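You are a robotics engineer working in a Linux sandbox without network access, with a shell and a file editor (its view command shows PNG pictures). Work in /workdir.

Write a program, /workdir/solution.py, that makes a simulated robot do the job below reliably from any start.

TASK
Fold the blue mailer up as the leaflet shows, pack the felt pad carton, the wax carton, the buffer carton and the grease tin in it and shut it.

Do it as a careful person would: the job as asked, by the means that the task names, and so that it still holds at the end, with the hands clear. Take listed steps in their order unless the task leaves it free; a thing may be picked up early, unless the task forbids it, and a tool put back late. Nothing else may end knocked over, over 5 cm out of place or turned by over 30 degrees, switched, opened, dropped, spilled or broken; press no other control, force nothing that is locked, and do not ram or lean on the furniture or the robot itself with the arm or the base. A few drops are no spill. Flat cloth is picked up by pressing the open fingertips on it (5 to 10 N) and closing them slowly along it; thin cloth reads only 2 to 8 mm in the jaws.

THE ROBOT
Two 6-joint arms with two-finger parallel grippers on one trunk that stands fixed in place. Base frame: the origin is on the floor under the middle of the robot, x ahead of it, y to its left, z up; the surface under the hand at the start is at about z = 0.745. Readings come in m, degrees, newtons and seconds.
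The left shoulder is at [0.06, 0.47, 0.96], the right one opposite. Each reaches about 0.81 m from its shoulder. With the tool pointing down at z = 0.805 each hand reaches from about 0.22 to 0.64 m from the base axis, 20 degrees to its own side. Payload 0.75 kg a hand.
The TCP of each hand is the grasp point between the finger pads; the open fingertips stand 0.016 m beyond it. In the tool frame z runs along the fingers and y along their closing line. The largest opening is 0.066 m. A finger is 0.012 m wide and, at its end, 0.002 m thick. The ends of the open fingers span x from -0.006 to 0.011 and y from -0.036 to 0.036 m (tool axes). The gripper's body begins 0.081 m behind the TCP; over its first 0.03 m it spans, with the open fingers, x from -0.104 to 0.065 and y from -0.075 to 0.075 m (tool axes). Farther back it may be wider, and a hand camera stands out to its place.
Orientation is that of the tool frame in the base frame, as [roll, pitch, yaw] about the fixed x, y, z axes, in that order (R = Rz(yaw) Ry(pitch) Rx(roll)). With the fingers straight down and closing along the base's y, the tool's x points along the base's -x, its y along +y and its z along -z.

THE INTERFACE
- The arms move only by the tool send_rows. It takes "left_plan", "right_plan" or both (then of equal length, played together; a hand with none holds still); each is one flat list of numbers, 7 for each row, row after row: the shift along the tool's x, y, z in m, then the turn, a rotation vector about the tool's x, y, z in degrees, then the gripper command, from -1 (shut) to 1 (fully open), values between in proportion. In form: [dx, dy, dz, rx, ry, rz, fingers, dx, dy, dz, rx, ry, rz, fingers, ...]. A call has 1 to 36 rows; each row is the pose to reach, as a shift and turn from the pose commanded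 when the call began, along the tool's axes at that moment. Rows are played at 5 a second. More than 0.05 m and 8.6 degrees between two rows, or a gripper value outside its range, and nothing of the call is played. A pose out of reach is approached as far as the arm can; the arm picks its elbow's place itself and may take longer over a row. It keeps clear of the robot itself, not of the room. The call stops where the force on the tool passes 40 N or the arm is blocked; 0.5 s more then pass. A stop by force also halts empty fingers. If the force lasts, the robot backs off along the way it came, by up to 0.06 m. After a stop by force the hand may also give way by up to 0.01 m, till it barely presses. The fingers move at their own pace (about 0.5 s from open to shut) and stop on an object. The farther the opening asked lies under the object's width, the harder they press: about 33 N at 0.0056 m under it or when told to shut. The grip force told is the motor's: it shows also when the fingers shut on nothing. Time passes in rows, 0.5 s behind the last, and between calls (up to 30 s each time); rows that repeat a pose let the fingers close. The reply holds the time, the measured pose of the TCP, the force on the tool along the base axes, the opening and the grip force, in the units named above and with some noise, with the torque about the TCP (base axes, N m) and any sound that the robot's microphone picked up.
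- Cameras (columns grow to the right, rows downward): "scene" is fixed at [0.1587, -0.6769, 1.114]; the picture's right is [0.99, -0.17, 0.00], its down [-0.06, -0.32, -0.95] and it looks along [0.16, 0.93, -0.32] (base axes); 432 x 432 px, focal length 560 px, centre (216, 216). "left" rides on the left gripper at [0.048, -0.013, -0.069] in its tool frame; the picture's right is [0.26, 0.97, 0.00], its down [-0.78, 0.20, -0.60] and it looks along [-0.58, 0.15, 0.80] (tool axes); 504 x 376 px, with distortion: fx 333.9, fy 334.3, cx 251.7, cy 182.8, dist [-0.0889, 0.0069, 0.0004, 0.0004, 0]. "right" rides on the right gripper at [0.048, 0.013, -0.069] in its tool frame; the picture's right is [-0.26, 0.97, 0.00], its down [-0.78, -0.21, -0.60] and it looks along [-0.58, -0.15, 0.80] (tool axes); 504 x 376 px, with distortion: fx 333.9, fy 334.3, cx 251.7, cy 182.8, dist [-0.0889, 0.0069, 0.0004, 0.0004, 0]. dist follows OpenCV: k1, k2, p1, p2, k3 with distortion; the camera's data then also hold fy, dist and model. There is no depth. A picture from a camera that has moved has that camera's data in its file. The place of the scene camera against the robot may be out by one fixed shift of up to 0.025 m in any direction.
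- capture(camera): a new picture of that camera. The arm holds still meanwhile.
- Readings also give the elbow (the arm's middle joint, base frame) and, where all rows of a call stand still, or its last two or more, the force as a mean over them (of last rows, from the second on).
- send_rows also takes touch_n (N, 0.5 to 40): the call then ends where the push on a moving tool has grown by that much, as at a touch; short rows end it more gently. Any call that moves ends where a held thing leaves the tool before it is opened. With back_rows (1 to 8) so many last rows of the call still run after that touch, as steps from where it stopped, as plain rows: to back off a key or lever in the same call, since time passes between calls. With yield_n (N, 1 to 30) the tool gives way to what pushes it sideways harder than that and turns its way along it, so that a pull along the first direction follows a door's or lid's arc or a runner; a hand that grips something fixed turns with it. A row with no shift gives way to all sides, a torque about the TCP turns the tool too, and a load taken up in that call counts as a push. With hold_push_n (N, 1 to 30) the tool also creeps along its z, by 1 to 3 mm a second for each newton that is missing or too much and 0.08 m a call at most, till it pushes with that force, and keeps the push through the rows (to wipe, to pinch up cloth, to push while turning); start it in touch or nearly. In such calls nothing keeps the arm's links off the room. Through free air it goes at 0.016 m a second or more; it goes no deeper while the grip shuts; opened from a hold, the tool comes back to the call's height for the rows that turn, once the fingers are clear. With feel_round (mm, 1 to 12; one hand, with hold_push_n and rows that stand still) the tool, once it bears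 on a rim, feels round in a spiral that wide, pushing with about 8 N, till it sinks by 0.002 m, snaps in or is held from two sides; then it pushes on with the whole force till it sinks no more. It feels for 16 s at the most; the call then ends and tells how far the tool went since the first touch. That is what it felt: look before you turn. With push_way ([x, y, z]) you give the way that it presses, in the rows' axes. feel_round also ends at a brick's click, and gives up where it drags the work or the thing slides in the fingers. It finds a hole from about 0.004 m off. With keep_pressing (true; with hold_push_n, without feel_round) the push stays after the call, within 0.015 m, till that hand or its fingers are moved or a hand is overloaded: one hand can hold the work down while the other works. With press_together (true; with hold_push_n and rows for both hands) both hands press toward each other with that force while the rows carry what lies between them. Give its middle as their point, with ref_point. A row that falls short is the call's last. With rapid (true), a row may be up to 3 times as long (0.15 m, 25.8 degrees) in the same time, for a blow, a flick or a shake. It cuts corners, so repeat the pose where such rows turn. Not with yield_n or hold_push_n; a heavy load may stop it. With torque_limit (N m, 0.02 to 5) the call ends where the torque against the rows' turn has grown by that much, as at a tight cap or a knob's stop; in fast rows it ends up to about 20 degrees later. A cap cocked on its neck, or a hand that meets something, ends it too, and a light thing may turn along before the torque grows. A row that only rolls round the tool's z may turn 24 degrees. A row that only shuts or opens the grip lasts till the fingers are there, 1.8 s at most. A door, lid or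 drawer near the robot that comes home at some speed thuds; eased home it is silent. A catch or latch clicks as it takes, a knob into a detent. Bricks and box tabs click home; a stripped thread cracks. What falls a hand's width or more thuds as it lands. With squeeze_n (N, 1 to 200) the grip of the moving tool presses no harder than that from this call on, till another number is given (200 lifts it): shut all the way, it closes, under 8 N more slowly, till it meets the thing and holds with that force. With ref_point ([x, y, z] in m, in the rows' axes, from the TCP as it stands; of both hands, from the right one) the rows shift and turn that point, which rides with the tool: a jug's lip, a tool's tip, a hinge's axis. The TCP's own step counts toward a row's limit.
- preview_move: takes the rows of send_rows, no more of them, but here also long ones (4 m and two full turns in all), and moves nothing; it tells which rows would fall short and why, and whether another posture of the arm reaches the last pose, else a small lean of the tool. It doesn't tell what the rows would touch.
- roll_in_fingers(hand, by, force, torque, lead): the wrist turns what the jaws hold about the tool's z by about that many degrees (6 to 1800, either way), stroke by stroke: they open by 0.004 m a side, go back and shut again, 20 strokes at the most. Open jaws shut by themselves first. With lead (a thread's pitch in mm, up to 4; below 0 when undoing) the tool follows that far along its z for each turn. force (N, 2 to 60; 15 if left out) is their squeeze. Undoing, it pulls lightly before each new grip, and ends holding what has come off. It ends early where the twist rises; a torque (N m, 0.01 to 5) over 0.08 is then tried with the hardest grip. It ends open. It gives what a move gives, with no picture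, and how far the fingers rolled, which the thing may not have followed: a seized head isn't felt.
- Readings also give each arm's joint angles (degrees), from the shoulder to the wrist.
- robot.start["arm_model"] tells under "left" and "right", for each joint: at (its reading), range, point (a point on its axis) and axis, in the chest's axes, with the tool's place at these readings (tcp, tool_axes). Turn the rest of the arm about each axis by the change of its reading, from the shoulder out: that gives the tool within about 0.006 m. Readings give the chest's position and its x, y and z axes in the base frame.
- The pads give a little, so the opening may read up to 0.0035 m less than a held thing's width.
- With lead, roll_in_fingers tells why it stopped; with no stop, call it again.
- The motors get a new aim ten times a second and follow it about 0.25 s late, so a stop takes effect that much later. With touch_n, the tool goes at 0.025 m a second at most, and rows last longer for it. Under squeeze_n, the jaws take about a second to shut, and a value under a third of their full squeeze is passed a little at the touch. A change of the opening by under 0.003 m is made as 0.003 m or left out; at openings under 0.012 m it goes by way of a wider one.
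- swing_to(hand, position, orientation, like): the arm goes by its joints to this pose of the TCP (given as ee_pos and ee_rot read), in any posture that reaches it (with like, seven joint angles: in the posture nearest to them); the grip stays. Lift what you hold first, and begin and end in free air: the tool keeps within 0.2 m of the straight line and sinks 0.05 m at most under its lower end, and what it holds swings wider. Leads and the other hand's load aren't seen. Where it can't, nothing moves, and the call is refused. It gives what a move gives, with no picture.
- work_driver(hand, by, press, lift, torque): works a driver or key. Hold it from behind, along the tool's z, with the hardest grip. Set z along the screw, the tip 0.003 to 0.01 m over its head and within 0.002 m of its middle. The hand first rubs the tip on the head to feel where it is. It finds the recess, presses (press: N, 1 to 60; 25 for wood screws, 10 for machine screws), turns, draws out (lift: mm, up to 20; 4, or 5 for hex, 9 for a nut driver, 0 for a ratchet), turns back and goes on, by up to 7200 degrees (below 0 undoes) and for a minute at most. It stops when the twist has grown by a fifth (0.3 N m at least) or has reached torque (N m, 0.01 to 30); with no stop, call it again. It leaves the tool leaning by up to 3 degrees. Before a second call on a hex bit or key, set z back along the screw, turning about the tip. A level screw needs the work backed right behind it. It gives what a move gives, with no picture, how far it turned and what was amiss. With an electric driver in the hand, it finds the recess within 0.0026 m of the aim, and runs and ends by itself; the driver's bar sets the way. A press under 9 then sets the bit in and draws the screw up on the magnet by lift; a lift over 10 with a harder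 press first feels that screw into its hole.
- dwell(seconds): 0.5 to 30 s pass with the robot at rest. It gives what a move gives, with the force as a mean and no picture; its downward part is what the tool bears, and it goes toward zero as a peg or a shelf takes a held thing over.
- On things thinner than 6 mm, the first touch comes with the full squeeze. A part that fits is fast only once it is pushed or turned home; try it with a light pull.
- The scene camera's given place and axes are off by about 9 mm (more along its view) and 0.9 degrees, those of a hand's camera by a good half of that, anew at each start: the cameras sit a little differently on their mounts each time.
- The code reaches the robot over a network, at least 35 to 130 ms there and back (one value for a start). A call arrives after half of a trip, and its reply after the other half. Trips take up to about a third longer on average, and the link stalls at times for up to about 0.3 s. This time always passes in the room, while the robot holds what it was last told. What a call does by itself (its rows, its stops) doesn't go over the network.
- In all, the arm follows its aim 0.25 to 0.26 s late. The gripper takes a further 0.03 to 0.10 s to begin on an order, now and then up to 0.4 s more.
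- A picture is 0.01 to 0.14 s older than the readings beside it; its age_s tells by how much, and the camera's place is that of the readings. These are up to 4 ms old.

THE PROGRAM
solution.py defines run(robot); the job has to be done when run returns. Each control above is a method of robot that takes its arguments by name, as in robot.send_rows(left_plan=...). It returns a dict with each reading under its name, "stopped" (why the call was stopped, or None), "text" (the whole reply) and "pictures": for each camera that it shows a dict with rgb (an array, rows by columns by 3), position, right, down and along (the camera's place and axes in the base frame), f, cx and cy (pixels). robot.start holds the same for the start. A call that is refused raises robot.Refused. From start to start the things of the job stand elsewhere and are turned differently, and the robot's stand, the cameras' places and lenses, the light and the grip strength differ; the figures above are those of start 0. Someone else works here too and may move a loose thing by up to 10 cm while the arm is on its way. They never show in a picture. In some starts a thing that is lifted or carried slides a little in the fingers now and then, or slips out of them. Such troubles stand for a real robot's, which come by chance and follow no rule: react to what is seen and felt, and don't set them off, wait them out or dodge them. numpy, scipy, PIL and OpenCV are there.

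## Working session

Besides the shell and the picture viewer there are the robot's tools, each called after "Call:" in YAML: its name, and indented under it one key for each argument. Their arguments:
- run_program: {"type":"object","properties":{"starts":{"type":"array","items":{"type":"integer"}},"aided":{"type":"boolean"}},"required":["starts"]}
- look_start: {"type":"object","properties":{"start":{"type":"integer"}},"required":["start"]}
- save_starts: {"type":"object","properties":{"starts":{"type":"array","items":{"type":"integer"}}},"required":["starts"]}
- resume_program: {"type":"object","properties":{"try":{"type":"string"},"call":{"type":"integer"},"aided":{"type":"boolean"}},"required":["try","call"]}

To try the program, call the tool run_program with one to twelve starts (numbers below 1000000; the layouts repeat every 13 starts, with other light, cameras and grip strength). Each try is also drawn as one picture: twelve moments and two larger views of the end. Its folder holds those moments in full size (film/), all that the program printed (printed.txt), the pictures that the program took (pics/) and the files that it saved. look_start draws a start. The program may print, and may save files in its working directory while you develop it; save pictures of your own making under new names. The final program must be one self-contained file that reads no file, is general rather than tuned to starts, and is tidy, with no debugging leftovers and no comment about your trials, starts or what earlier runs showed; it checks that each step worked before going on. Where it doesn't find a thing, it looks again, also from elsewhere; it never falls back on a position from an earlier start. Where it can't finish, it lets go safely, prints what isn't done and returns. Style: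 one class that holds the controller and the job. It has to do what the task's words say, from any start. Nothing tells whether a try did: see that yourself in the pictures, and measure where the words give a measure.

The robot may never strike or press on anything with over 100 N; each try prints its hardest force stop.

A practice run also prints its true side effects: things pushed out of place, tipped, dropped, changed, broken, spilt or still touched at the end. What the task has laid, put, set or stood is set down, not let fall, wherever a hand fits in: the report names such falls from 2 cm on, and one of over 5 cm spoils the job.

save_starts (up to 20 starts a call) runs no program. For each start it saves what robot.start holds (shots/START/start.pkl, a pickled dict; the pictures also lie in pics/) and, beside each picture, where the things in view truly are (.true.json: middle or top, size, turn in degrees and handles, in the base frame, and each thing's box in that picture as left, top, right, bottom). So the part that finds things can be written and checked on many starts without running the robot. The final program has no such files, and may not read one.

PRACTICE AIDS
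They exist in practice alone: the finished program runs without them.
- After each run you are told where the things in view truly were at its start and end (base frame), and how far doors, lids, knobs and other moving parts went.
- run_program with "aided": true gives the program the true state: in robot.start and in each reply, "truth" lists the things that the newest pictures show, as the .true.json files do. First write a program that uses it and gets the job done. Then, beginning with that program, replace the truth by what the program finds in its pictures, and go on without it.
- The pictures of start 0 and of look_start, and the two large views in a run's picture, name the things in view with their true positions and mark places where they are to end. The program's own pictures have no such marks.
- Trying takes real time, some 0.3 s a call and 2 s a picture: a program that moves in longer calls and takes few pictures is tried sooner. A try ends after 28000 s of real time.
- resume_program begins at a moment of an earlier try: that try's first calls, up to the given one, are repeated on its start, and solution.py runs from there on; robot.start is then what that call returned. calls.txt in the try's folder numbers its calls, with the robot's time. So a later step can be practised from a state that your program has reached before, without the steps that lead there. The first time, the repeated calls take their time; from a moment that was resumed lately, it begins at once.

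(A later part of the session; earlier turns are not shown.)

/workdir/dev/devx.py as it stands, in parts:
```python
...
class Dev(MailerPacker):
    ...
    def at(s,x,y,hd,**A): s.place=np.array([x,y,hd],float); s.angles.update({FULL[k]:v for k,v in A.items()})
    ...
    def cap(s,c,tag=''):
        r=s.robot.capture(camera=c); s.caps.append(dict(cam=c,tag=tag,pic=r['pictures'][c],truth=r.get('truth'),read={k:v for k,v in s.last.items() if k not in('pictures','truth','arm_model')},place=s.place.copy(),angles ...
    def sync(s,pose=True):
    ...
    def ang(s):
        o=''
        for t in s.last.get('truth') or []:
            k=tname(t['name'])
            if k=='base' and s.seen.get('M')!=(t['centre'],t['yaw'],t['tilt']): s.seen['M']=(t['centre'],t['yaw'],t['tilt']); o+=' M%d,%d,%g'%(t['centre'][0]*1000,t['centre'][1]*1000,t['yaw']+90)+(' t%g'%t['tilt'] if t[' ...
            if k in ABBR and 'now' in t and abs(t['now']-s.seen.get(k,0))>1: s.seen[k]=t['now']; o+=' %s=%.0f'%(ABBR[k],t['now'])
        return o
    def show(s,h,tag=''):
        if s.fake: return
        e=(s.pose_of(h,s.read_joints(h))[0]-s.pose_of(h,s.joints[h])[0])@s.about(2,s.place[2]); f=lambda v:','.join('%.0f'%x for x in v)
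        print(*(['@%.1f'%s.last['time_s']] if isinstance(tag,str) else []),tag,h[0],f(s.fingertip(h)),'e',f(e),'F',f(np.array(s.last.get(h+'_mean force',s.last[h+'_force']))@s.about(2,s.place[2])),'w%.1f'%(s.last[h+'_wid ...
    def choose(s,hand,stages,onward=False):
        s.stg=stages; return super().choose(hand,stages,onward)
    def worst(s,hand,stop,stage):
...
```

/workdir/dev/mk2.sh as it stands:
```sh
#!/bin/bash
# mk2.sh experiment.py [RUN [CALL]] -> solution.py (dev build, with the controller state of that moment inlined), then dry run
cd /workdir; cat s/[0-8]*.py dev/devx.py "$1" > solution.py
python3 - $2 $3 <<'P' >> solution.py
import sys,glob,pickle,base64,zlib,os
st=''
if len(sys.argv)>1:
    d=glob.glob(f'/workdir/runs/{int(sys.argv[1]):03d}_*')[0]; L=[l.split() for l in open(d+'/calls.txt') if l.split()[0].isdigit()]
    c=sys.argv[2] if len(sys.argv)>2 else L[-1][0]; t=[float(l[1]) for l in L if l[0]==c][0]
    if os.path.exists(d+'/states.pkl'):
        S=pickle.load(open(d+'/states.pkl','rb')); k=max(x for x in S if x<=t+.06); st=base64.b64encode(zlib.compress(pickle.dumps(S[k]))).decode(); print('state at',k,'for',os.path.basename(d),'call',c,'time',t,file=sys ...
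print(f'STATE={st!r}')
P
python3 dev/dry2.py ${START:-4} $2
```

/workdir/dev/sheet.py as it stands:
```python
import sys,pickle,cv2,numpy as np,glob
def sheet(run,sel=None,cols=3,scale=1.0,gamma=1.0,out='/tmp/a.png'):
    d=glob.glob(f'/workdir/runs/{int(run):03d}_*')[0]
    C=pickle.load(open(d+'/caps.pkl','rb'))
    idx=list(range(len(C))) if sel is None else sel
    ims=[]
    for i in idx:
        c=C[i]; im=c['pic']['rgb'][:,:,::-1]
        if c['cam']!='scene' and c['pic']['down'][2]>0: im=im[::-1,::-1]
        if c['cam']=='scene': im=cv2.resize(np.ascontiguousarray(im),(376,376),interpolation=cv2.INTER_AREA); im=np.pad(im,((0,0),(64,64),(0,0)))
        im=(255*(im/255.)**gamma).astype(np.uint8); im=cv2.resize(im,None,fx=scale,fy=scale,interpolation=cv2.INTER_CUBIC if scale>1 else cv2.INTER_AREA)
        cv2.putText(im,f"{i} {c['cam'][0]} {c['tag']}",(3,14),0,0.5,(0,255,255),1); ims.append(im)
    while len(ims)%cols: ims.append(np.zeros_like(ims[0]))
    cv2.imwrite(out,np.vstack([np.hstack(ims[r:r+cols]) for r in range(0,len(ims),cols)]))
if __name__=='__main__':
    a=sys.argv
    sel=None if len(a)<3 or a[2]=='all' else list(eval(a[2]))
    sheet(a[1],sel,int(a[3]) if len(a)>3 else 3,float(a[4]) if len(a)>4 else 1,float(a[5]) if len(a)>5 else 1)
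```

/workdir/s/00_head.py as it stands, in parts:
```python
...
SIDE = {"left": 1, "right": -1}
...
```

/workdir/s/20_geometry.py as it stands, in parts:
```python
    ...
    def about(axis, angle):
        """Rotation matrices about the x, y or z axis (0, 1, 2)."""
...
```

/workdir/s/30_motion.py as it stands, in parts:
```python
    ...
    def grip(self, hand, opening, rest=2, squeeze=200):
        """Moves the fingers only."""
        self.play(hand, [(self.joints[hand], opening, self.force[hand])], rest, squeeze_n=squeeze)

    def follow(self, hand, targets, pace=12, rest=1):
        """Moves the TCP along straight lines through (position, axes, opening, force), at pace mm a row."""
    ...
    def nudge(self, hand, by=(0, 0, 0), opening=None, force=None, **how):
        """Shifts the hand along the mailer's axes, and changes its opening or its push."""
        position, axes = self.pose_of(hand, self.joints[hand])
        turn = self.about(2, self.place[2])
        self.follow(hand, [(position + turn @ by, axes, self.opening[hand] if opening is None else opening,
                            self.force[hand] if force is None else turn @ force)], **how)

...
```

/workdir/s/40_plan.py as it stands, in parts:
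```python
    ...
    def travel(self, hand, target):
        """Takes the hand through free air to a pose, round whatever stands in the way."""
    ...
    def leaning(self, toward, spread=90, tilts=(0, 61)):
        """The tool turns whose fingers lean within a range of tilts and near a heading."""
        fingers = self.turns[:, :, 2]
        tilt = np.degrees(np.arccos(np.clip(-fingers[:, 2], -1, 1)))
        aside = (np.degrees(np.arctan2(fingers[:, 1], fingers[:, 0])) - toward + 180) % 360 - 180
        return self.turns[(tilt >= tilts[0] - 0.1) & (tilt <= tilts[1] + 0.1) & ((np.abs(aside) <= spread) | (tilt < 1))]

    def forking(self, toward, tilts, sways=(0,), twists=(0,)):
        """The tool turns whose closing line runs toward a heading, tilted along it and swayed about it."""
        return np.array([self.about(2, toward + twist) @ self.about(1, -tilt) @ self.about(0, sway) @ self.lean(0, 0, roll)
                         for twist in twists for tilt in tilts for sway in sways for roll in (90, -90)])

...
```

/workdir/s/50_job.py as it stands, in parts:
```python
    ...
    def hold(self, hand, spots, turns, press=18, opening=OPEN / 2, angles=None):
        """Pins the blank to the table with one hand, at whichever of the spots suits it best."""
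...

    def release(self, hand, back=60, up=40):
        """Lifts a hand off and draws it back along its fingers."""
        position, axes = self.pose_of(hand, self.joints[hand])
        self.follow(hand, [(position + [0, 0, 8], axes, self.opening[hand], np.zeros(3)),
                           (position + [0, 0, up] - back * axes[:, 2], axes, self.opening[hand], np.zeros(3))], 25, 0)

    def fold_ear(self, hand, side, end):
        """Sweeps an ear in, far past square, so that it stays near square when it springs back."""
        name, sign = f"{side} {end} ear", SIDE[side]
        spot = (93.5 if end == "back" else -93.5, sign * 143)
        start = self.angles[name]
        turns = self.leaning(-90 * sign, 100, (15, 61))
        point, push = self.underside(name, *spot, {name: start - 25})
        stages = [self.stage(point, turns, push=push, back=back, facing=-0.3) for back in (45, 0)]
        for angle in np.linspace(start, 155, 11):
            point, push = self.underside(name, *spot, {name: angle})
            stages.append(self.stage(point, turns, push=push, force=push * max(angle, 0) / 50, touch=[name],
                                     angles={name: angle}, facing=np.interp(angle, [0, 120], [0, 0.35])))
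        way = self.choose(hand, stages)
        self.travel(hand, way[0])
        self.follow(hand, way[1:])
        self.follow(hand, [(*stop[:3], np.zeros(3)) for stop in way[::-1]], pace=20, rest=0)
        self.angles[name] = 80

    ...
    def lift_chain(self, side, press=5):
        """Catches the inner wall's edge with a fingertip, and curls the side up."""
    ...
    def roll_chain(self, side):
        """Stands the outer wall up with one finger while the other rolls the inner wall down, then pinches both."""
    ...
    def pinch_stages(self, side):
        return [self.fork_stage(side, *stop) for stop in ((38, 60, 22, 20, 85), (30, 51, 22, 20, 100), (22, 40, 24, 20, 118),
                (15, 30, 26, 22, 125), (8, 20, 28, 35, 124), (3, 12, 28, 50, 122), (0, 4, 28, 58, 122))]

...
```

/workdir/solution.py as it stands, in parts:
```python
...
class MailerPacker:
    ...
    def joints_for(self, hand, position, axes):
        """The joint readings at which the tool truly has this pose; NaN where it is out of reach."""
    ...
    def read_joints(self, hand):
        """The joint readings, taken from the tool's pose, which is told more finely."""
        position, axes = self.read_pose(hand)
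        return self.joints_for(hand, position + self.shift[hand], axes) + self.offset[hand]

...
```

Call:
resume_program:
  try: "047_start4"
  call: 205
  aided: true

```text
start 4: the program ran to its end; ended at 399 s after 18 calls; force stops 0; side effects: spares box right side is still touched; spares box right inner is still touched; spares box right dust is still touched; spares box left back ear is still touched; picture: runs/064_start4/film.png
truly, at the start (base frame, m): blue mailer middle [0.386, 0.152, 0.746], turned -84.0 degrees; felt pad carton middle [0.424, -0.345, 0.763], turned -169.0 degrees; blue mailer inside top [0.389, 0.152, 0.748], turned -84.0 degrees; wax carton middle [0.411, -0.278, 0.763], turned -169.0 degrees; buffer carton middle [0.398, -0.213, 0.763], turned -169.0 degrees; grease tin middle [0.343, -0.153, 0.763], turned -169.0 degrees; blue mailer front wall middle [0.292, 0.143, 0.746], turned to 0.0 degrees (shut 90.0, open 0.0); blue mailer right front ear middle [0.306, 0.016, 0.746], turned to -0.0 degrees (shut 90.0, open 0.0); blue mailer right outer wall middle [0.399, 0.017, 0.746], turned to 0.0 degrees (shut 90.0, open 0.0); blue mailer right wall top middle [0.402, -0.019, 0.746], turned to 0.0 degrees (shut 90.0, open 0.0); blue mailer back wall middle [0.479, 0.161, 0.746], turned to -0.0 degrees (shut 90.0, open 0.0); spares board middle [0.405, -0.249, 0.749], turned -169.0 degrees; blue mailer right back ear middle [0.49, 0.034, 0.746], turned to 0.0 degrees (shut 90.0, open 0.0); blue mailer left front ear middle [0.281, 0.27, 0.746], turned to -0.0 degrees (shut 90.0, open 0.0); blue mailer right inner wall middle [0.406, -0.054, 0.746], turned to 0.0 degrees (shut 90.0, open 0.0); blue mailer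 left outer wall middle [0.372, 0.287, 0.746], turned to 0.0 degrees (shut 90.0, open 0.0)
truly, at the end (base frame, m): blue mailer middle [0.402, 0.156, 0.756], turned -79.0 degrees; felt pad carton middle [0.424, -0.345, 0.763], turned -169.0 degrees; wax carton middle [0.411, -0.279, 0.763], turned -169.0 degrees; buffer carton middle [0.398, -0.214, 0.763], turned -169.0 degrees; grease tin middle [0.344, -0.153, 0.763], turned -169.0 degrees; blue mailer right inner wall middle [0.42, 0.065, 0.801], turned to 124.0 degrees (shut 90.0, open 0.0); blue mailer right outer wall middle [0.422, 0.058, 0.797], turned to 90.5 degrees (shut 90.0, open 0.0); blue mailer right wall top middle [0.421, 0.064, 0.831], turned to 54.5 degrees (shut 90.0, open 0.0); blue mailer right front ear middle [0.385, 0.054, 0.798], turned to 90.0 degrees (shut 90.0, open 0.0); blue mailer right back ear middle [0.454, 0.067, 0.795], turned to 90.0 degrees (shut 90.0, open 0.0); blue mailer left back ear middle [0.415, 0.266, 0.777], turned to 83.3 degrees (shut 90.0, open 0.0); blue mailer left front ear middle [0.345, 0.253, 0.78], turned to 81.1 degrees (shut 90.0, open 0.0); blue mailer left outer wall middle [0.376, 0.289, 0.746], turned to 5.1 degrees (shut 90.0, open 0.0); blue mailer left lid wing middle [0.448, 0.291, 0.871], turned to -31.1 degrees (shut 90.0, open 0.0); blue mailer right lid wing middle [0.48, 0.065, 0.891], turned to -2.2 degrees (shut 90.0, open 0.0); blue mailer back wall middle [0.462, 0.17, 0.788], turned to 91.2 degrees (shut 90.0, open 0.0)
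truly, parts that move: blue mailer front wall turns from 90 (shut) to 0 (open) degrees: 0 at the start, 0 to 84 on the way, 84 at the end; blue mailer right front ear turns from 90 (shut) to 0 (open) degrees: -0 at the start, -0 to 92.4 on the way, 90 at the end; blue mailer right outer wall turns from 90 (shut) to 0 (open) degrees: 0 at the start, 0 to 90.7 on the way, 90.5 at the end; blue mailer right wall top turns from 90 (shut) to 0 (open) degrees: 0 at the start, 0 to 54.5 on the way, 54.5 at the end; blue mailer back wall turns from 90 (shut) to 0 (open) degrees: -0 at the start, -0 to 91.5 on the way, 91.2 at the end; blue mailer right back ear turns from 90 (shut) to 0 (open) degrees: 0 at the start, 0 to 92.4 on the way, 90 at the end; blue mailer left front ear turns from 90 (shut) to 0 (open) degrees: -0 at the start, -0 to 81.2 on the way, 81.1 at the end; blue mailer right inner wall turns from 90 (shut) to 0 (open) degrees: 0 at the start, 0 to 128.1 on the way, 124 at the end
 M396,156,8 rwt=18 riw=73 row=91 rfe=92 rbe=92 lfe=80 fw=80 lbe=77 bw=80
@371.6 part r 1,-90,32 e 1,0,2 F -6,-8,3 w30.0  M397,157,9 riw=126 rwt=21 rfe=90 rbe=90
@392.7 on ears l -1,93,73 e -1,-0,3 F -11,6,27 w63.7  M397,158,9 rwt=20 rw=1
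@395.2 drawn l -1,91,68 e -1,-2,-1 F -8,4,21 w38.7  riw=128 rwt=18 rw=-3 bw=92
@395.2  l -1,91,68 e -1,-2,-1 F -8,4,21 w38.7  lw=-31
@399.1 pinch r 10,-97,47 e 10,5,18 F -7,-9,5 w10.3  M402,156,11 t5 riw=124 rwt=54 lbe=83 low=5
@399.1 pinch r 10,-97,47 e 10,5,18 F -7,-9,5 w10.3
```

```bash
cd /workdir; python3 dev/sheet.py 64 1,2,3,4 2 1.2 0.7
```

```text
(no output)
```

View /tmp/a.png

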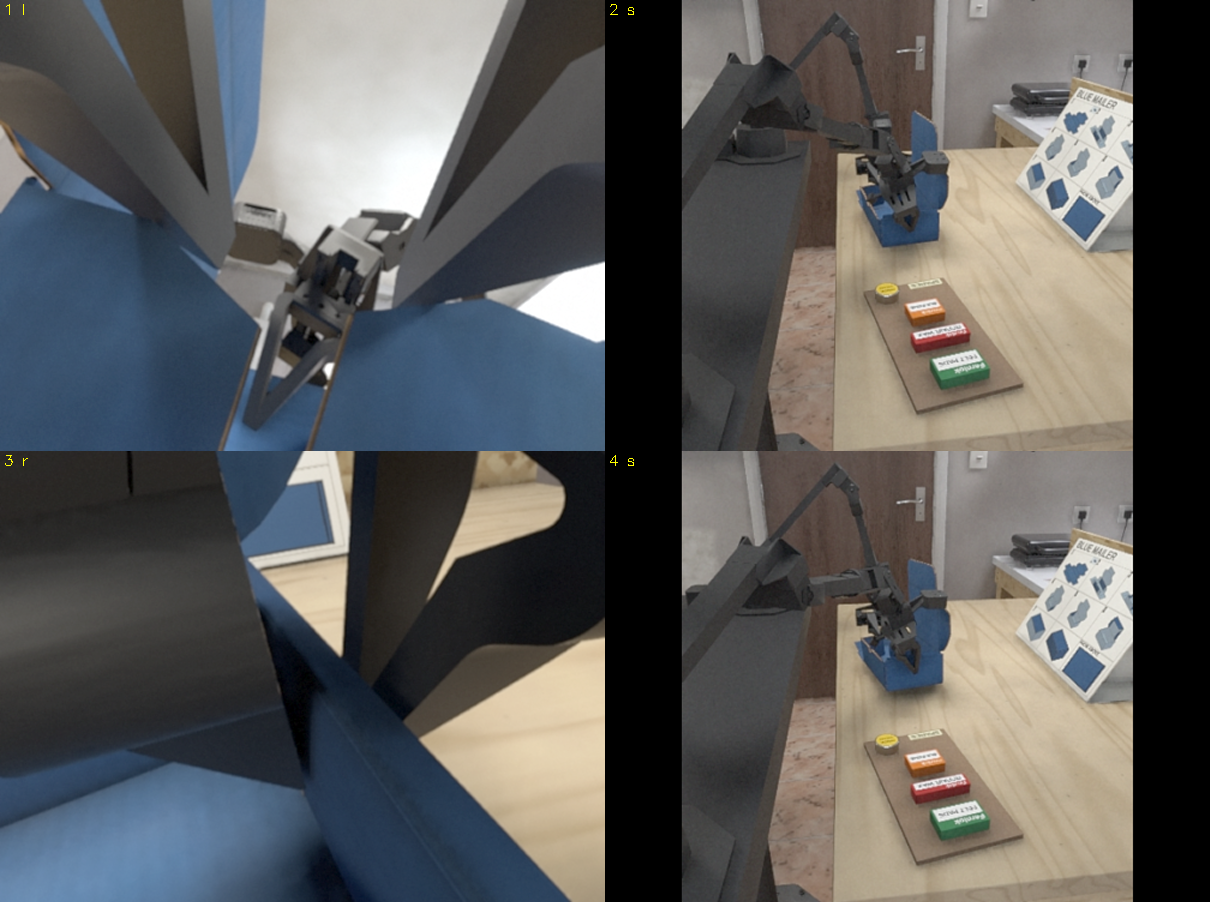

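```bash
cd /workdir; cat > /tmp/q.py <<'P'
import pickle,sys,numpy as np,runpy
np.set_printoptions(suppress=True,precision=1,linewidth=200)
G=runpy.run_path('/workdir/solution.py'); M=G['MailerPacker']
class R: start=pickle.load(open('/workdir/shots/4/start.pkl','rb'))
s=M(R)
S=pickle.load(open('/workdir/runs/064_start4/states.pkl','rb')); k=max(S); s.__dict__.update(S[k])
L=pickle.load(open('/workdir/runs/064_start4/log.pkl','rb'))[-1][1]; s.last=L
for h in ('left','right'):
    p,A=s.sent[h]
    print(h,'want',s.joints[h],'sent',s.joints_for(h,p+s.shift[h],A)+s.offset[h],'read',s.read_joints(h),L[h+'_force'],L[h+'_moment'], p, np.array(L[h+'_ee_pos'])*1000)
print(L['text'][:600])
P
python3 /tmp/q.py; cat runs/064_start4/calls.txt | tail -19
```

```text
left want [  -0.1   44.6  123.3   93.    83.  -166.1] sent [   0.3   44.9  122.8   92.3   80.6 -166.3] read [   0.2   44.6  122.9   92.4   82.4 -167.3] [-5.3, 3.2, 17.3] [-0.04, -0.51, -0.01] [391.2 270.9 806.9] [391.3 270.9 815.1]
right want [ 59.   60.8  42.3 -10.1  64.6  61.8] sent [ 59.2  60.   41.4 -10.5  64.7  61.6] read [ 58.7  59.9  41.1 -10.8  64.   63.1] [-4.3, -9.6, 4.5] [1.34, -0.63, -0.4] [412.3  56.1 807.7] [419.6  55.8 811.4]
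time_s: 399.1
left_ee_pos: [0.3913, 0.2709, 0.8151]
left_ee_rot: [-179.1, 83.1, 94.7]
left_force: [-5.3, 3.2, 17.3]
left_mean force: [-5.67, 2.66, 17.6]
left_moment: [-0.04, -0.51, -0.01]
left_width: 0.0386
left_finger_force: 0.1
left_joint angles: [0.2, 44.5, 0.0, 122.9, 92.4, 82.3, -167.3]
left_elbow: [0.313, 0.469, 1.132]
right_ee_pos: [0.4196, 0.0558, 0.8114]
right_ee_rot: [171.6, 16.1, 177.8]
right_force: [-4.3, -9.6, 4.5]
right_mean force: [-5.16, -9.76, 5.37]
right_moment: [1.34, -0.63, -0.4]
right_width: 0.0103
right_finger_force: 30.0
right_joint angles: [58.6, 60.0, 0.0, 41.0, -10.7,
205 368.4 s send_rows
206 368.5 s capture
207 371.6 s send_rows
208 373.4 s send_rows
209 377.5 s send_rows
210 381.6 s send_rows
211 386.0 s send_rows
212 387.6 s send_rows
213 389.0 s send_rows
214 389.9 s send_rows
215 390.9 s send_rows
216 392.7 s send_rows
217 395.2 s send_rows
218 395.3 s capture
219 395.3 s capture
220 397.3 s send_rows
221 399.1 s send_rows
222 399.1 s capture
223 399.2 s capture
```

```bash
cd /workdir; cat dev/e25.py | head -20; cat > dev/e32.py <<'P'
def exp(s):
    s.cap('scene'); s.sync(); print(s.ang())
    if s.fake: s.at(408,158,1,fw=87,bw=87,row=90,rwt=81,riw=98)
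    s.grip('right',50); s.nudge('right',(0,0,75),pace=15); s.cap('scene'); s.sync(); print(s.ang())
    s.hold('right',[(u,v) for u in (-20,0,20) for v in (-40,-20,0)],s.leaning(90,70,(10,50)))
    s.show('right','hold'); s.cap('scene'); s.sync()
    for k in range(2):
        s.lift_chain('left'); s.cap('left'); s.show('left','lift'); s.sync()
P
dev/mk2.sh dev/e32.py 54
```

```text
def exp(s):
    s.cap('scene'); s.sync(); h='right'; side=h; sign=-1; inward=np.array([0,1.,0]); name='right inner wall'
    touch=[*s.chain(side,0,0),'right front ear','right back ear']
    def st(tilt,w,z,v=-106,F=(0,0,0),sw=range(-30,31,10)): return s.stage(np.array([0,v,z]),s.forking(90,[tilt],sw),w,-inward,touch=touch,force=F)
    def sh(t): s.show(h,t+' f%.0f'%s.last['right_finger_force'])
    way=s.choose(h,[st(*a) for a in ((38,60,22),(30,51,22),(22,40,22),(15,30,22),(8,20,22),(3,12,22),(0,6,22))],True)
    s.follow(h,way,rest=3); sh('pinch')
    s.grip(h,0); sh('shut')
    s.follow(h,s.choose(h,[st(0,0,22,-104,(0,0,-20))],True),rest=3); sh('down')
    s.cap('right'); s.cap('scene')
    s.grip(h,14); sh('open')
    s.follow(h,s.choose(h,[st(0,14,48,-108)],True),rest=1); s.grip(h,0); sh('high')
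    s.follow(h,s.choose(h,[st(0,0,48,-101,(0,0,-25))],True),rest=3); sh('down')
    s.cap('right'); s.grip(h,30); sh('open'); s.cap('right'); s.release(h,80,20); s.cap('scene'); s.cap('left'); s.show(h,'end')


hold r cost 66 gap 15 -0 -4 | 56/36/49 72/32/18 72/32/18 riw:b[-31 -42 -84] -2 rwt:b[-31 -42 -84] -2
lift_chain l cost 10 gap 40 40 39 39 40 40 39 37 32 32 40 40 40 40 30 | -90/7/-90 -90/7/-90 -90/23/-90 -90/45/-90
lift_chain l cost 97 gap 3 1 -5 39 40 40 39 37 32 32 40 40 40 40 30 | -90/7/-90 -90/7/-90 -90/23/-90 -90/45/-90 liw:b[ 58 -21 -68] -4 liw:f -0
dry ok: robot 43 s, cpu 1.4 s, max rotvec step 7.7state at 414.5 for 054_start4 call 249 time 414.6
```

```bash
cd /workdir; sed -i 's/for v in (-40,-20,0)\],s.leaning(90,70,(10,50)))/for v in (-50,-25,0)],s.leaning(45,90,(0,40)))/' dev/e32.py; dev/mk2.sh dev/e32.py 54
```

```text
hold r cost 66 gap 13 1 -5 | 72/32/-87 72/32/-72 72/32/-72 left:b[ 30 -62 -93] -3 row:b[-26  52 -84] -3
lift_chain l cost 10 gap 40 40 39 39 40 40 39 37 32 32 40 40 40 40 30 | -90/7/-90 -90/7/-90 -90/23/-90 -90/45/-90
lift_chain l cost 97 gap 3 1 -5 39 40 40 39 37 32 32 40 40 40 40 30 | -90/7/-90 -90/7/-90 -90/23/-90 -90/45/-90 liw:b[ 58 -21 -68] -4 liw:f -0
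dry ok: robot 45 s, cpu 0.8 s, max rotvec step 7.7state at 414.5 for 054_start4 call 249 time 414.6
```

```bash
cd /workdir; python3 - <<'P'
t=open('s/50_job.py').read()
t=t.replace('''    def fold_ear(''','''    def park(self, hand):
        """Takes a hand out of the other's way."""
        stage = self.stage(np.array([-40, SIDE[hand] * 270, 200.0]), self.leaning(-60 * SIDE[hand], 60, (0, 30)), self.opening[hand])
        self.travel(hand, self.choose(hand, [stage])[0])

    def fold_ear(''')
open('s/50_job.py','w').write(t)
P
sed -i "s/for v in (-50,-25,0)\]/for v in (-25,0,25)]/; s/    s.hold('right'/    s.park('left'); s.hold('right'/" dev/e32.py; dev/mk2.sh dev/e32.py 54
```

```text
park l cost 1 gap 40 | -90/30/75
hold r cost 55 gap 23 2 -3 | 72/32/18 72/32/18 72/32/18 fw:b[-29 -48 -83] -2 rwt:b[-30 -42 -82] -1
lift_chain l cost 10 gap 40 40 39 39 40 40 39 37 32 32 40 40 40 40 30 | -90/7/-90 -90/7/-90 -90/23/-90 -90/45/-90
lift_chain l cost 97 gap 3 1 -5 39 40 40 39 37 32 32 40 40 40 40 30 | -90/7/-90 -90/7/-90 -90/23/-90 -90/45/-90 liw:b[ 58 -21 -68] -4 liw:f -0
dry ok: robot 45 s, cpu 0.6 s, max rotvec step 7.8state at 414.5 for 054_start4 call 249 time 414.6
```

```bash
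cd /workdir; python3 - <<'P'
t=open('s/50_job.py').read()
t=t.replace('''    def release(''','''    def clamp(self, hand, press=16):
        """Grips the front wall from above and presses it down, which holds the mailer and keeps that wall upright."""
        turns = self.forking(0, [0], range(-50, 51, 10))
        points = np.repeat([[-63, SIDE[hand] * v, 48] for v in (22, 35)], len(turns), 0)
        turns = np.tile(turns, (2, 1, 1))
        way = self.choose(hand, [self.stage(points, turns, 44, back=back, touch=["front wall"]) for back in (60, 0)])
        self.travel(hand, way[0])
        self.follow(hand, way[1:], rest=1)
        self.grip(hand, 0, 3)
        self.nudge(hand, force=(0, 0, -press), rest=2)
        self.angles["front wall"] = 90

    def release(''')
open('s/50_job.py','w').write(t)
P
sed -i "s/s.hold('right'.*/s.clamp('right')/" dev/e32.py; dev/mk2.sh dev/e32.py 54
```

```text
park l cost 1 gap 40 | -90/30/75
clamp r cost 1 gap 40 22 | 90/30/-0 90/30/-0
lift_chain l cost 10 gap 40 40 39 39 40 40 39 37 32 32 40 40 40 40 30 | -90/7/-90 -90/7/-90 -90/23/-90 -90/45/-90
lift_chain l cost 97 gap 3 1 -5 39 40 40 39 37 32 32 40 40 40 40 30 | -90/7/-90 -90/7/-90 -90/23/-90 -90/45/-90 liw:b[ 58 -21 -68] -4 liw:f -0
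dry ok: robot 45 s, cpu 0.5 s, max rotvec step 7.6state at 414.5 for 054_start4 call 249 time 414.6
```

Call:
resume_program:
  try: "054_start4"
  call: 249
  aided: true

```text
start 4: the program ran to its end; ended at 463 s after 28 calls; force stops 0; side effects: spares box front is still touched; picture: runs/065_start4/film.png
truly, at the start (base frame, m): blue mailer middle [0.386, 0.152, 0.746], turned -84.0 degrees; felt pad carton middle [0.424, -0.345, 0.763], turned -169.0 degrees; blue mailer inside top [0.389, 0.152, 0.748], turned -84.0 degrees; wax carton middle [0.411, -0.278, 0.763], turned -169.0 degrees; buffer carton middle [0.398, -0.213, 0.763], turned -169.0 degrees; grease tin middle [0.343, -0.153, 0.763], turned -169.0 degrees; blue mailer front wall middle [0.292, 0.143, 0.746], turned to 0.0 degrees (shut 90.0, open 0.0); blue mailer right front ear middle [0.306, 0.016, 0.746], turned to -0.0 degrees (shut 90.0, open 0.0); blue mailer right outer wall middle [0.399, 0.017, 0.746], turned to 0.0 degrees (shut 90.0, open 0.0); blue mailer right wall top middle [0.402, -0.019, 0.746], turned to 0.0 degrees (shut 90.0, open 0.0); blue mailer back wall middle [0.479, 0.161, 0.746], turned to -0.0 degrees (shut 90.0, open 0.0); spares board middle [0.405, -0.249, 0.749], turned -169.0 degrees; blue mailer right back ear middle [0.49, 0.034, 0.746], turned to 0.0 degrees (shut 90.0, open 0.0); blue mailer left front ear middle [0.281, 0.27, 0.746], turned to -0.0 degrees (shut 90.0, open 0.0); blue mailer right inner wall middle [0.406, -0.054, 0.746], turned to 0.0 degrees (shut 90.0, open 0.0); blue mailer left outer wall middle [0.372, 0.287, 0.746], turned to 0.0 degrees (shut 90.0, open 0.0)
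truly, at the end (base frame, m): blue mailer middle [0.41, 0.157, 0.747], turned -91.0 degrees; felt pad carton middle [0.424, -0.345, 0.763], turned -169.0 degrees; blue mailer inside top [0.414, 0.157, 0.748], turned -91.0 degrees; wax carton middle [0.411, -0.279, 0.763], turned -169.0 degrees; buffer carton middle [0.398, -0.214, 0.763], turned -169.0 degrees; grease tin middle [0.344, -0.153, 0.763], turned -169.0 degrees; blue mailer front wall middle [0.348, 0.157, 0.779], turned to 88.6 degrees (shut 90.0, open 0.0); blue mailer right wall top middle [0.409, 0.056, 0.812], turned to 81.0 degrees (shut 90.0, open 0.0); blue mailer left inner wall middle [0.413, 0.35, 0.782], turned to 2.8 degrees (shut 90.0, open 0.0); blue mailer right outer wall middle [0.409, 0.053, 0.779], turned to 89.6 degrees (shut 90.0, open 0.0); blue mailer left wall top middle [0.412, 0.327, 0.755], turned to 42.1 degrees (shut 90.0, open 0.0); blue mailer back wall middle [0.473, 0.156, 0.779], turned to 87.7 degrees (shut 90.0, open 0.0); blue mailer left outer wall middle [0.412, 0.292, 0.75], turned to 5.5 degrees (shut 90.0, open 0.0); blue mailer left back ear middle [0.447, 0.262, 0.779], turned to 77.5 degrees (shut 90.0, open 0.0); blue mailer left front ear middle [0.377, 0.261, 0.778], turned to 80.5 degrees (shut 90.0, open 0.0); blue mailer lid middle [0.478, 0.156, 0.871], turned to -1.1 degrees (shut 90.0, open 0.0)
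truly, parts that move: blue mailer front wall turns from 90 (shut) to 0 (open) degrees: 0 at the start, 0 to 88.7 on the way, 88.6 at the end; blue mailer right front ear turns from 90 (shut) to 0 (open) degrees: -0 at the start, -0 to 89.6 on the way, 89.5 at the end; blue mailer right outer wall turns from 90 (shut) to 0 (open) degrees: 0 at the start, 0 to 90 on the way, 89.6 at the end; blue mailer right wall top turns from 90 (shut) to 0 (open) degrees: 0 at the start, 0 to 82.1 on the way, 81 at the end; blue mailer back wall turns from 90 (shut) to 0 (open) degrees: -0 at the start, -0 to 87.8 on the way, 87.7 at the end; blue mailer right back ear turns from 90 (shut) to 0 (open) degrees: 0 at the start, 0 to 89.6 on the way, 89.5 at the end; blue mailer left front ear turns from 90 (shut) to 0 (open) degrees: -0 at the start, -0 to 80.5 on the way, 80.5 at the end; blue mailer right inner wall turns from 90 (shut) to 0 (open) degrees: 0 at the start, 0 to 109.7 on the way, 98.3 at the end
 M408,158,1 row=90 riw=98 rfe=90 rwt=81 rbe=90 lid=-2 fw=88 bw=87 lbe=77
 M406,158,0
@431.4 hold r -63,-34,49 e 0,1,1 F -1,-0,15 w2.5  M410,158,0 lfe=80
@449.4 lift l 2,211,107 e 2,2,0 F -1,-1,-5 w65.6  M410,157,-1 liw=4 lwt=42 low=9
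@462.8 lift l 3,211,107 e 3,2,-0 F -0,-0,-6 w65.6  low=6
```

```bash
cd /workdir
cat > dev/e33.py <<'P'
def exp(s):
    s.cap('scene'); s.sync(); print(s.ang()); h='left'; s.trace=2
    if s.fake: s.at(410,157,-1,low=6,lwt=42,liw=3)
    s.roll_chain(h); s.show(h,'rolled'); s.grip(h,0,5); s.show(h,'pinch'); s.cap('left'); s.cap('right')
P
dev/mk2.sh dev/e33.py 65
```

```text
roll_chain l cost 223 gap 40 21 38 40 40 40 40 40 40 40 12 3 -0 -5 -7 0 1 1 | -90/45/-90 -76/46/-100 -71/31/-107 0/20/-180 lw:b[-104  -16 -109] -6 lid:b[-87 -30 -88] 8
dry ok: robot 17 s, cpu 0.4 s, max rotvec step 5.4state at 462.8 for 065_start4 call 277 time 462.9
```

```bash
cd /workdir; cat >> dev/devx.py <<'P'
def explain(s,hand,stage):
    J=s.joints_for(hand,stage['position'],stage['axes'])
    for i,q in enumerate(J):
        R=s.about(2,-s.place[2])@stage['axes'][i]
        print('f',np.round(R[:,2],2),'cam',np.round(R[:,0],2),'q',np.round(q),s.worst(hand,(stage['position'][i],stage['axes'][i],stage['opening']),stage))
P
cat > /tmp/e.py <<'P'
def exp(s):
    s.at(410,157,-1,low=6,lwt=42,liw=3)
    st=s.pinch_stages('left')
    explain(s,'left',st[3]); print(); explain(s,'left',st[6])
P
dev/mk2.sh /tmp/e.py 65
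```

```text
f [-0.5  -0.22 -0.84] cam [ 0.87 -0.13 -0.48] q [  20.   42.   85.   26.   77. -172.] lw:b[   8    6 -149] -27 lid:b[ 16  22 -96] -15
f [-0.5  -0.22 -0.84] cam [-0.87  0.13  0.48] q [20. 43. 84. 26. 77.  8.] lw:b[  -4   -6 -149] -29 lid:b[-12 -22 -96] -15
f [-0.34 -0.24 -0.91] cam [ 0.94 -0.09 -0.33] q [  21.   36.   95.   26.   64. -172.] lw:b[ 46   4 -87] -16 lid:b[ 40  18 -76] -10
f [-0.34 -0.24 -0.91] cam [-0.94  0.09  0.33] q [21. 36. 94. 25. 64.  8.] lw:b[ -45   10 -118] -12 lid:b[ -23  -30 -119] -5
f [-0.17 -0.25 -0.95] cam [ 0.98 -0.04 -0.17] q [  23.   30.  104.   26.   50. -172.] lid:b[ 54  19 -74] -10 lw:b[ 54  20 -77] -10
f [-0.17 -0.25 -0.95] cam [-0.98  0.04  0.17] q [ 22.  30. 103.  25.  51.   8.] lw:b[ -61   -3 -116] -19 lid:b[-48 -25 -96] 3
f [ 0.   -0.26 -0.97] cam [1. 0. 0.] q [  25.   25.  113.   25.   36. -171.] lw:b[ 69  19 -61] 4 lid:b[ 69  19 -63] 4
f [ 0.   -0.26 -0.97] cam [-1. -0.  0.] q [ 24.  25. 112.  25.  37.   9.] lw:b[ -90    4 -117] -18 lid:b[-67 -27 -91] 5
f [ 0.17 -0.25 -0.95] cam [0.98 0.04 0.17] q [  27.   21.  121.   25.   22. -169.] lw:b[ 81  19 -49] 16 lid:b[ 82  19 -51] 17
f [ 0.17 -0.25 -0.95] cam [-0.98 -0.04 -0.17] q [ 27.  21. 120.  25.  22.  11.] lw:b[-104  -16 -109] -6 lid:b[-87 -30 -88] 8
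f [ 0.34 -0.24 -0.91] cam [0.94 0.09 0.33] q [  31.   19.  128.   18.    7. -160.] fw:f 24 lid:b[ 92  19 -36] 28
f [ 0.34 -0.24 -0.91] cam [-0.94 -0.09 -0.33] q [ 30.  19. 127.  18.   7.  20.] lw:b[-119  -26  -92] 7 lid:b[-111  -34  -86] 12
f [ 0.5  -0.22 -0.84] cam [0.87 0.13 0.48] q [  35.   19.  134. -133.    6.   -5.] fw:f 14 liw:b[-27   1 -51] 30
f [ 0.5  -0.22 -0.84] cam [-0.87 -0.13 -0.48] q [  34.   19.  133. -131.    6.  173.] liw:b[ 31  -1 -51] 13 lwt:b[ 31  -1 -51] 13

f [-0.5  -0.   -0.87] cam [ 0.87 -0.   -0.5 ] q [  24.   44.   81.   15.   82. -159.] lw:b[  -1   -4 -149] -31 lid:b[  -5   11 -136] -24
f [-0.5  -0.   -0.87] cam [-0.87 -0.    0.5 ] q [24. 45. 79. 15. 82. 21.] lw:b[   4    5 -147] -30 lid:b[   9  -11 -136] -24
f [-0.34 -0.   -0.94] cam [ 0.94 -0.   -0.34] q [  26.   37.   90.   12.   69. -157.] lid:b[  15   11 -157] -20 flap:b[   8   16 -184] -19
f [-0.34 -0.   -0.94] cam [-0.94 -0.    0.34] q [26. 38. 89. 12. 69. 23.] lid:b[ -11  -11 -157] -24 lw:b[ -13  -11 -151] -22
f [-0.17 -0.   -0.98] cam [ 0.98 -0.   -0.17] q [  28.   31.   99.    8.   56. -154.] lid:b[ 52  11 -90] -13 lw:b[ 53  11 -88] -12
f [-0.17 -0.   -0.98] cam [-0.98 -0.    0.17] q [28. 32. 99.  8. 57. 26.] lw:b[ -55    5 -114] -17 lid:b[ -45  -10 -124] -12
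f [ 0.  0. -1.] cam [ 1. -0.  0.] q [  30.   27.  108.    3.   43. -148.] lid:b[ 69  10 -62] 4 lw:b[ 69  10 -66] 4
f [ 0.  0. -1.] cam [-1. -0.  0.] q [ 30.  27. 107.   3.  44.  31.] lw:b[ -77    5 -114] -17 lid:b[ -68  -11 -113] -11
f [ 0.17  0.   -0.98] cam [ 0.98 -0.    0.17] q [  33.   23.  116.   -7.   31. -138.] lid:b[ 81  11 -49] 16 lw:b[ 81  11 -47] 17
f [ 0.17  0.   -0.98] cam [-0.98 -0.   -0.17] q [ 33.  23. 115.  -7.  32.  42.] lw:b[ -96   -5 -112] -16 lid:b[ -95  -11 -122] -11
f [ 0.34  0.   -0.94] cam [ 0.94 -0.    0.34] q [  36.   21.  123.  -28.   21. -115.] fw:f 23 lid:b[ 92  57 -36] 28
f [ 0.34  0.   -0.94] cam [-0.94 -0.   -0.34] q [ 36.  21. 122. -27.  21.  64.] lw:b[-115  -10  -96] 3 lid:b[-115  -11  -97] 3
f [ 0.5   0.   -0.87] cam [ 0.87 -0.    0.5 ] q [ 40.  21. 129. -69.  18. -72.] fw:f 12 lwt:b[-28   5 -50] 31
f [ 0.5   0.   -0.87] cam [-0.87 -0.   -0.5 ] q [ 40.  20. 129. -67.  18. 106.] fw:f 12 lwt:b[ 32  -5 -50] 14
dry ok: robot 0 s, cpu 0.2 s, max rotvec step 0.0state at 462.8 for 065_start4 call 277 time 462.9
```

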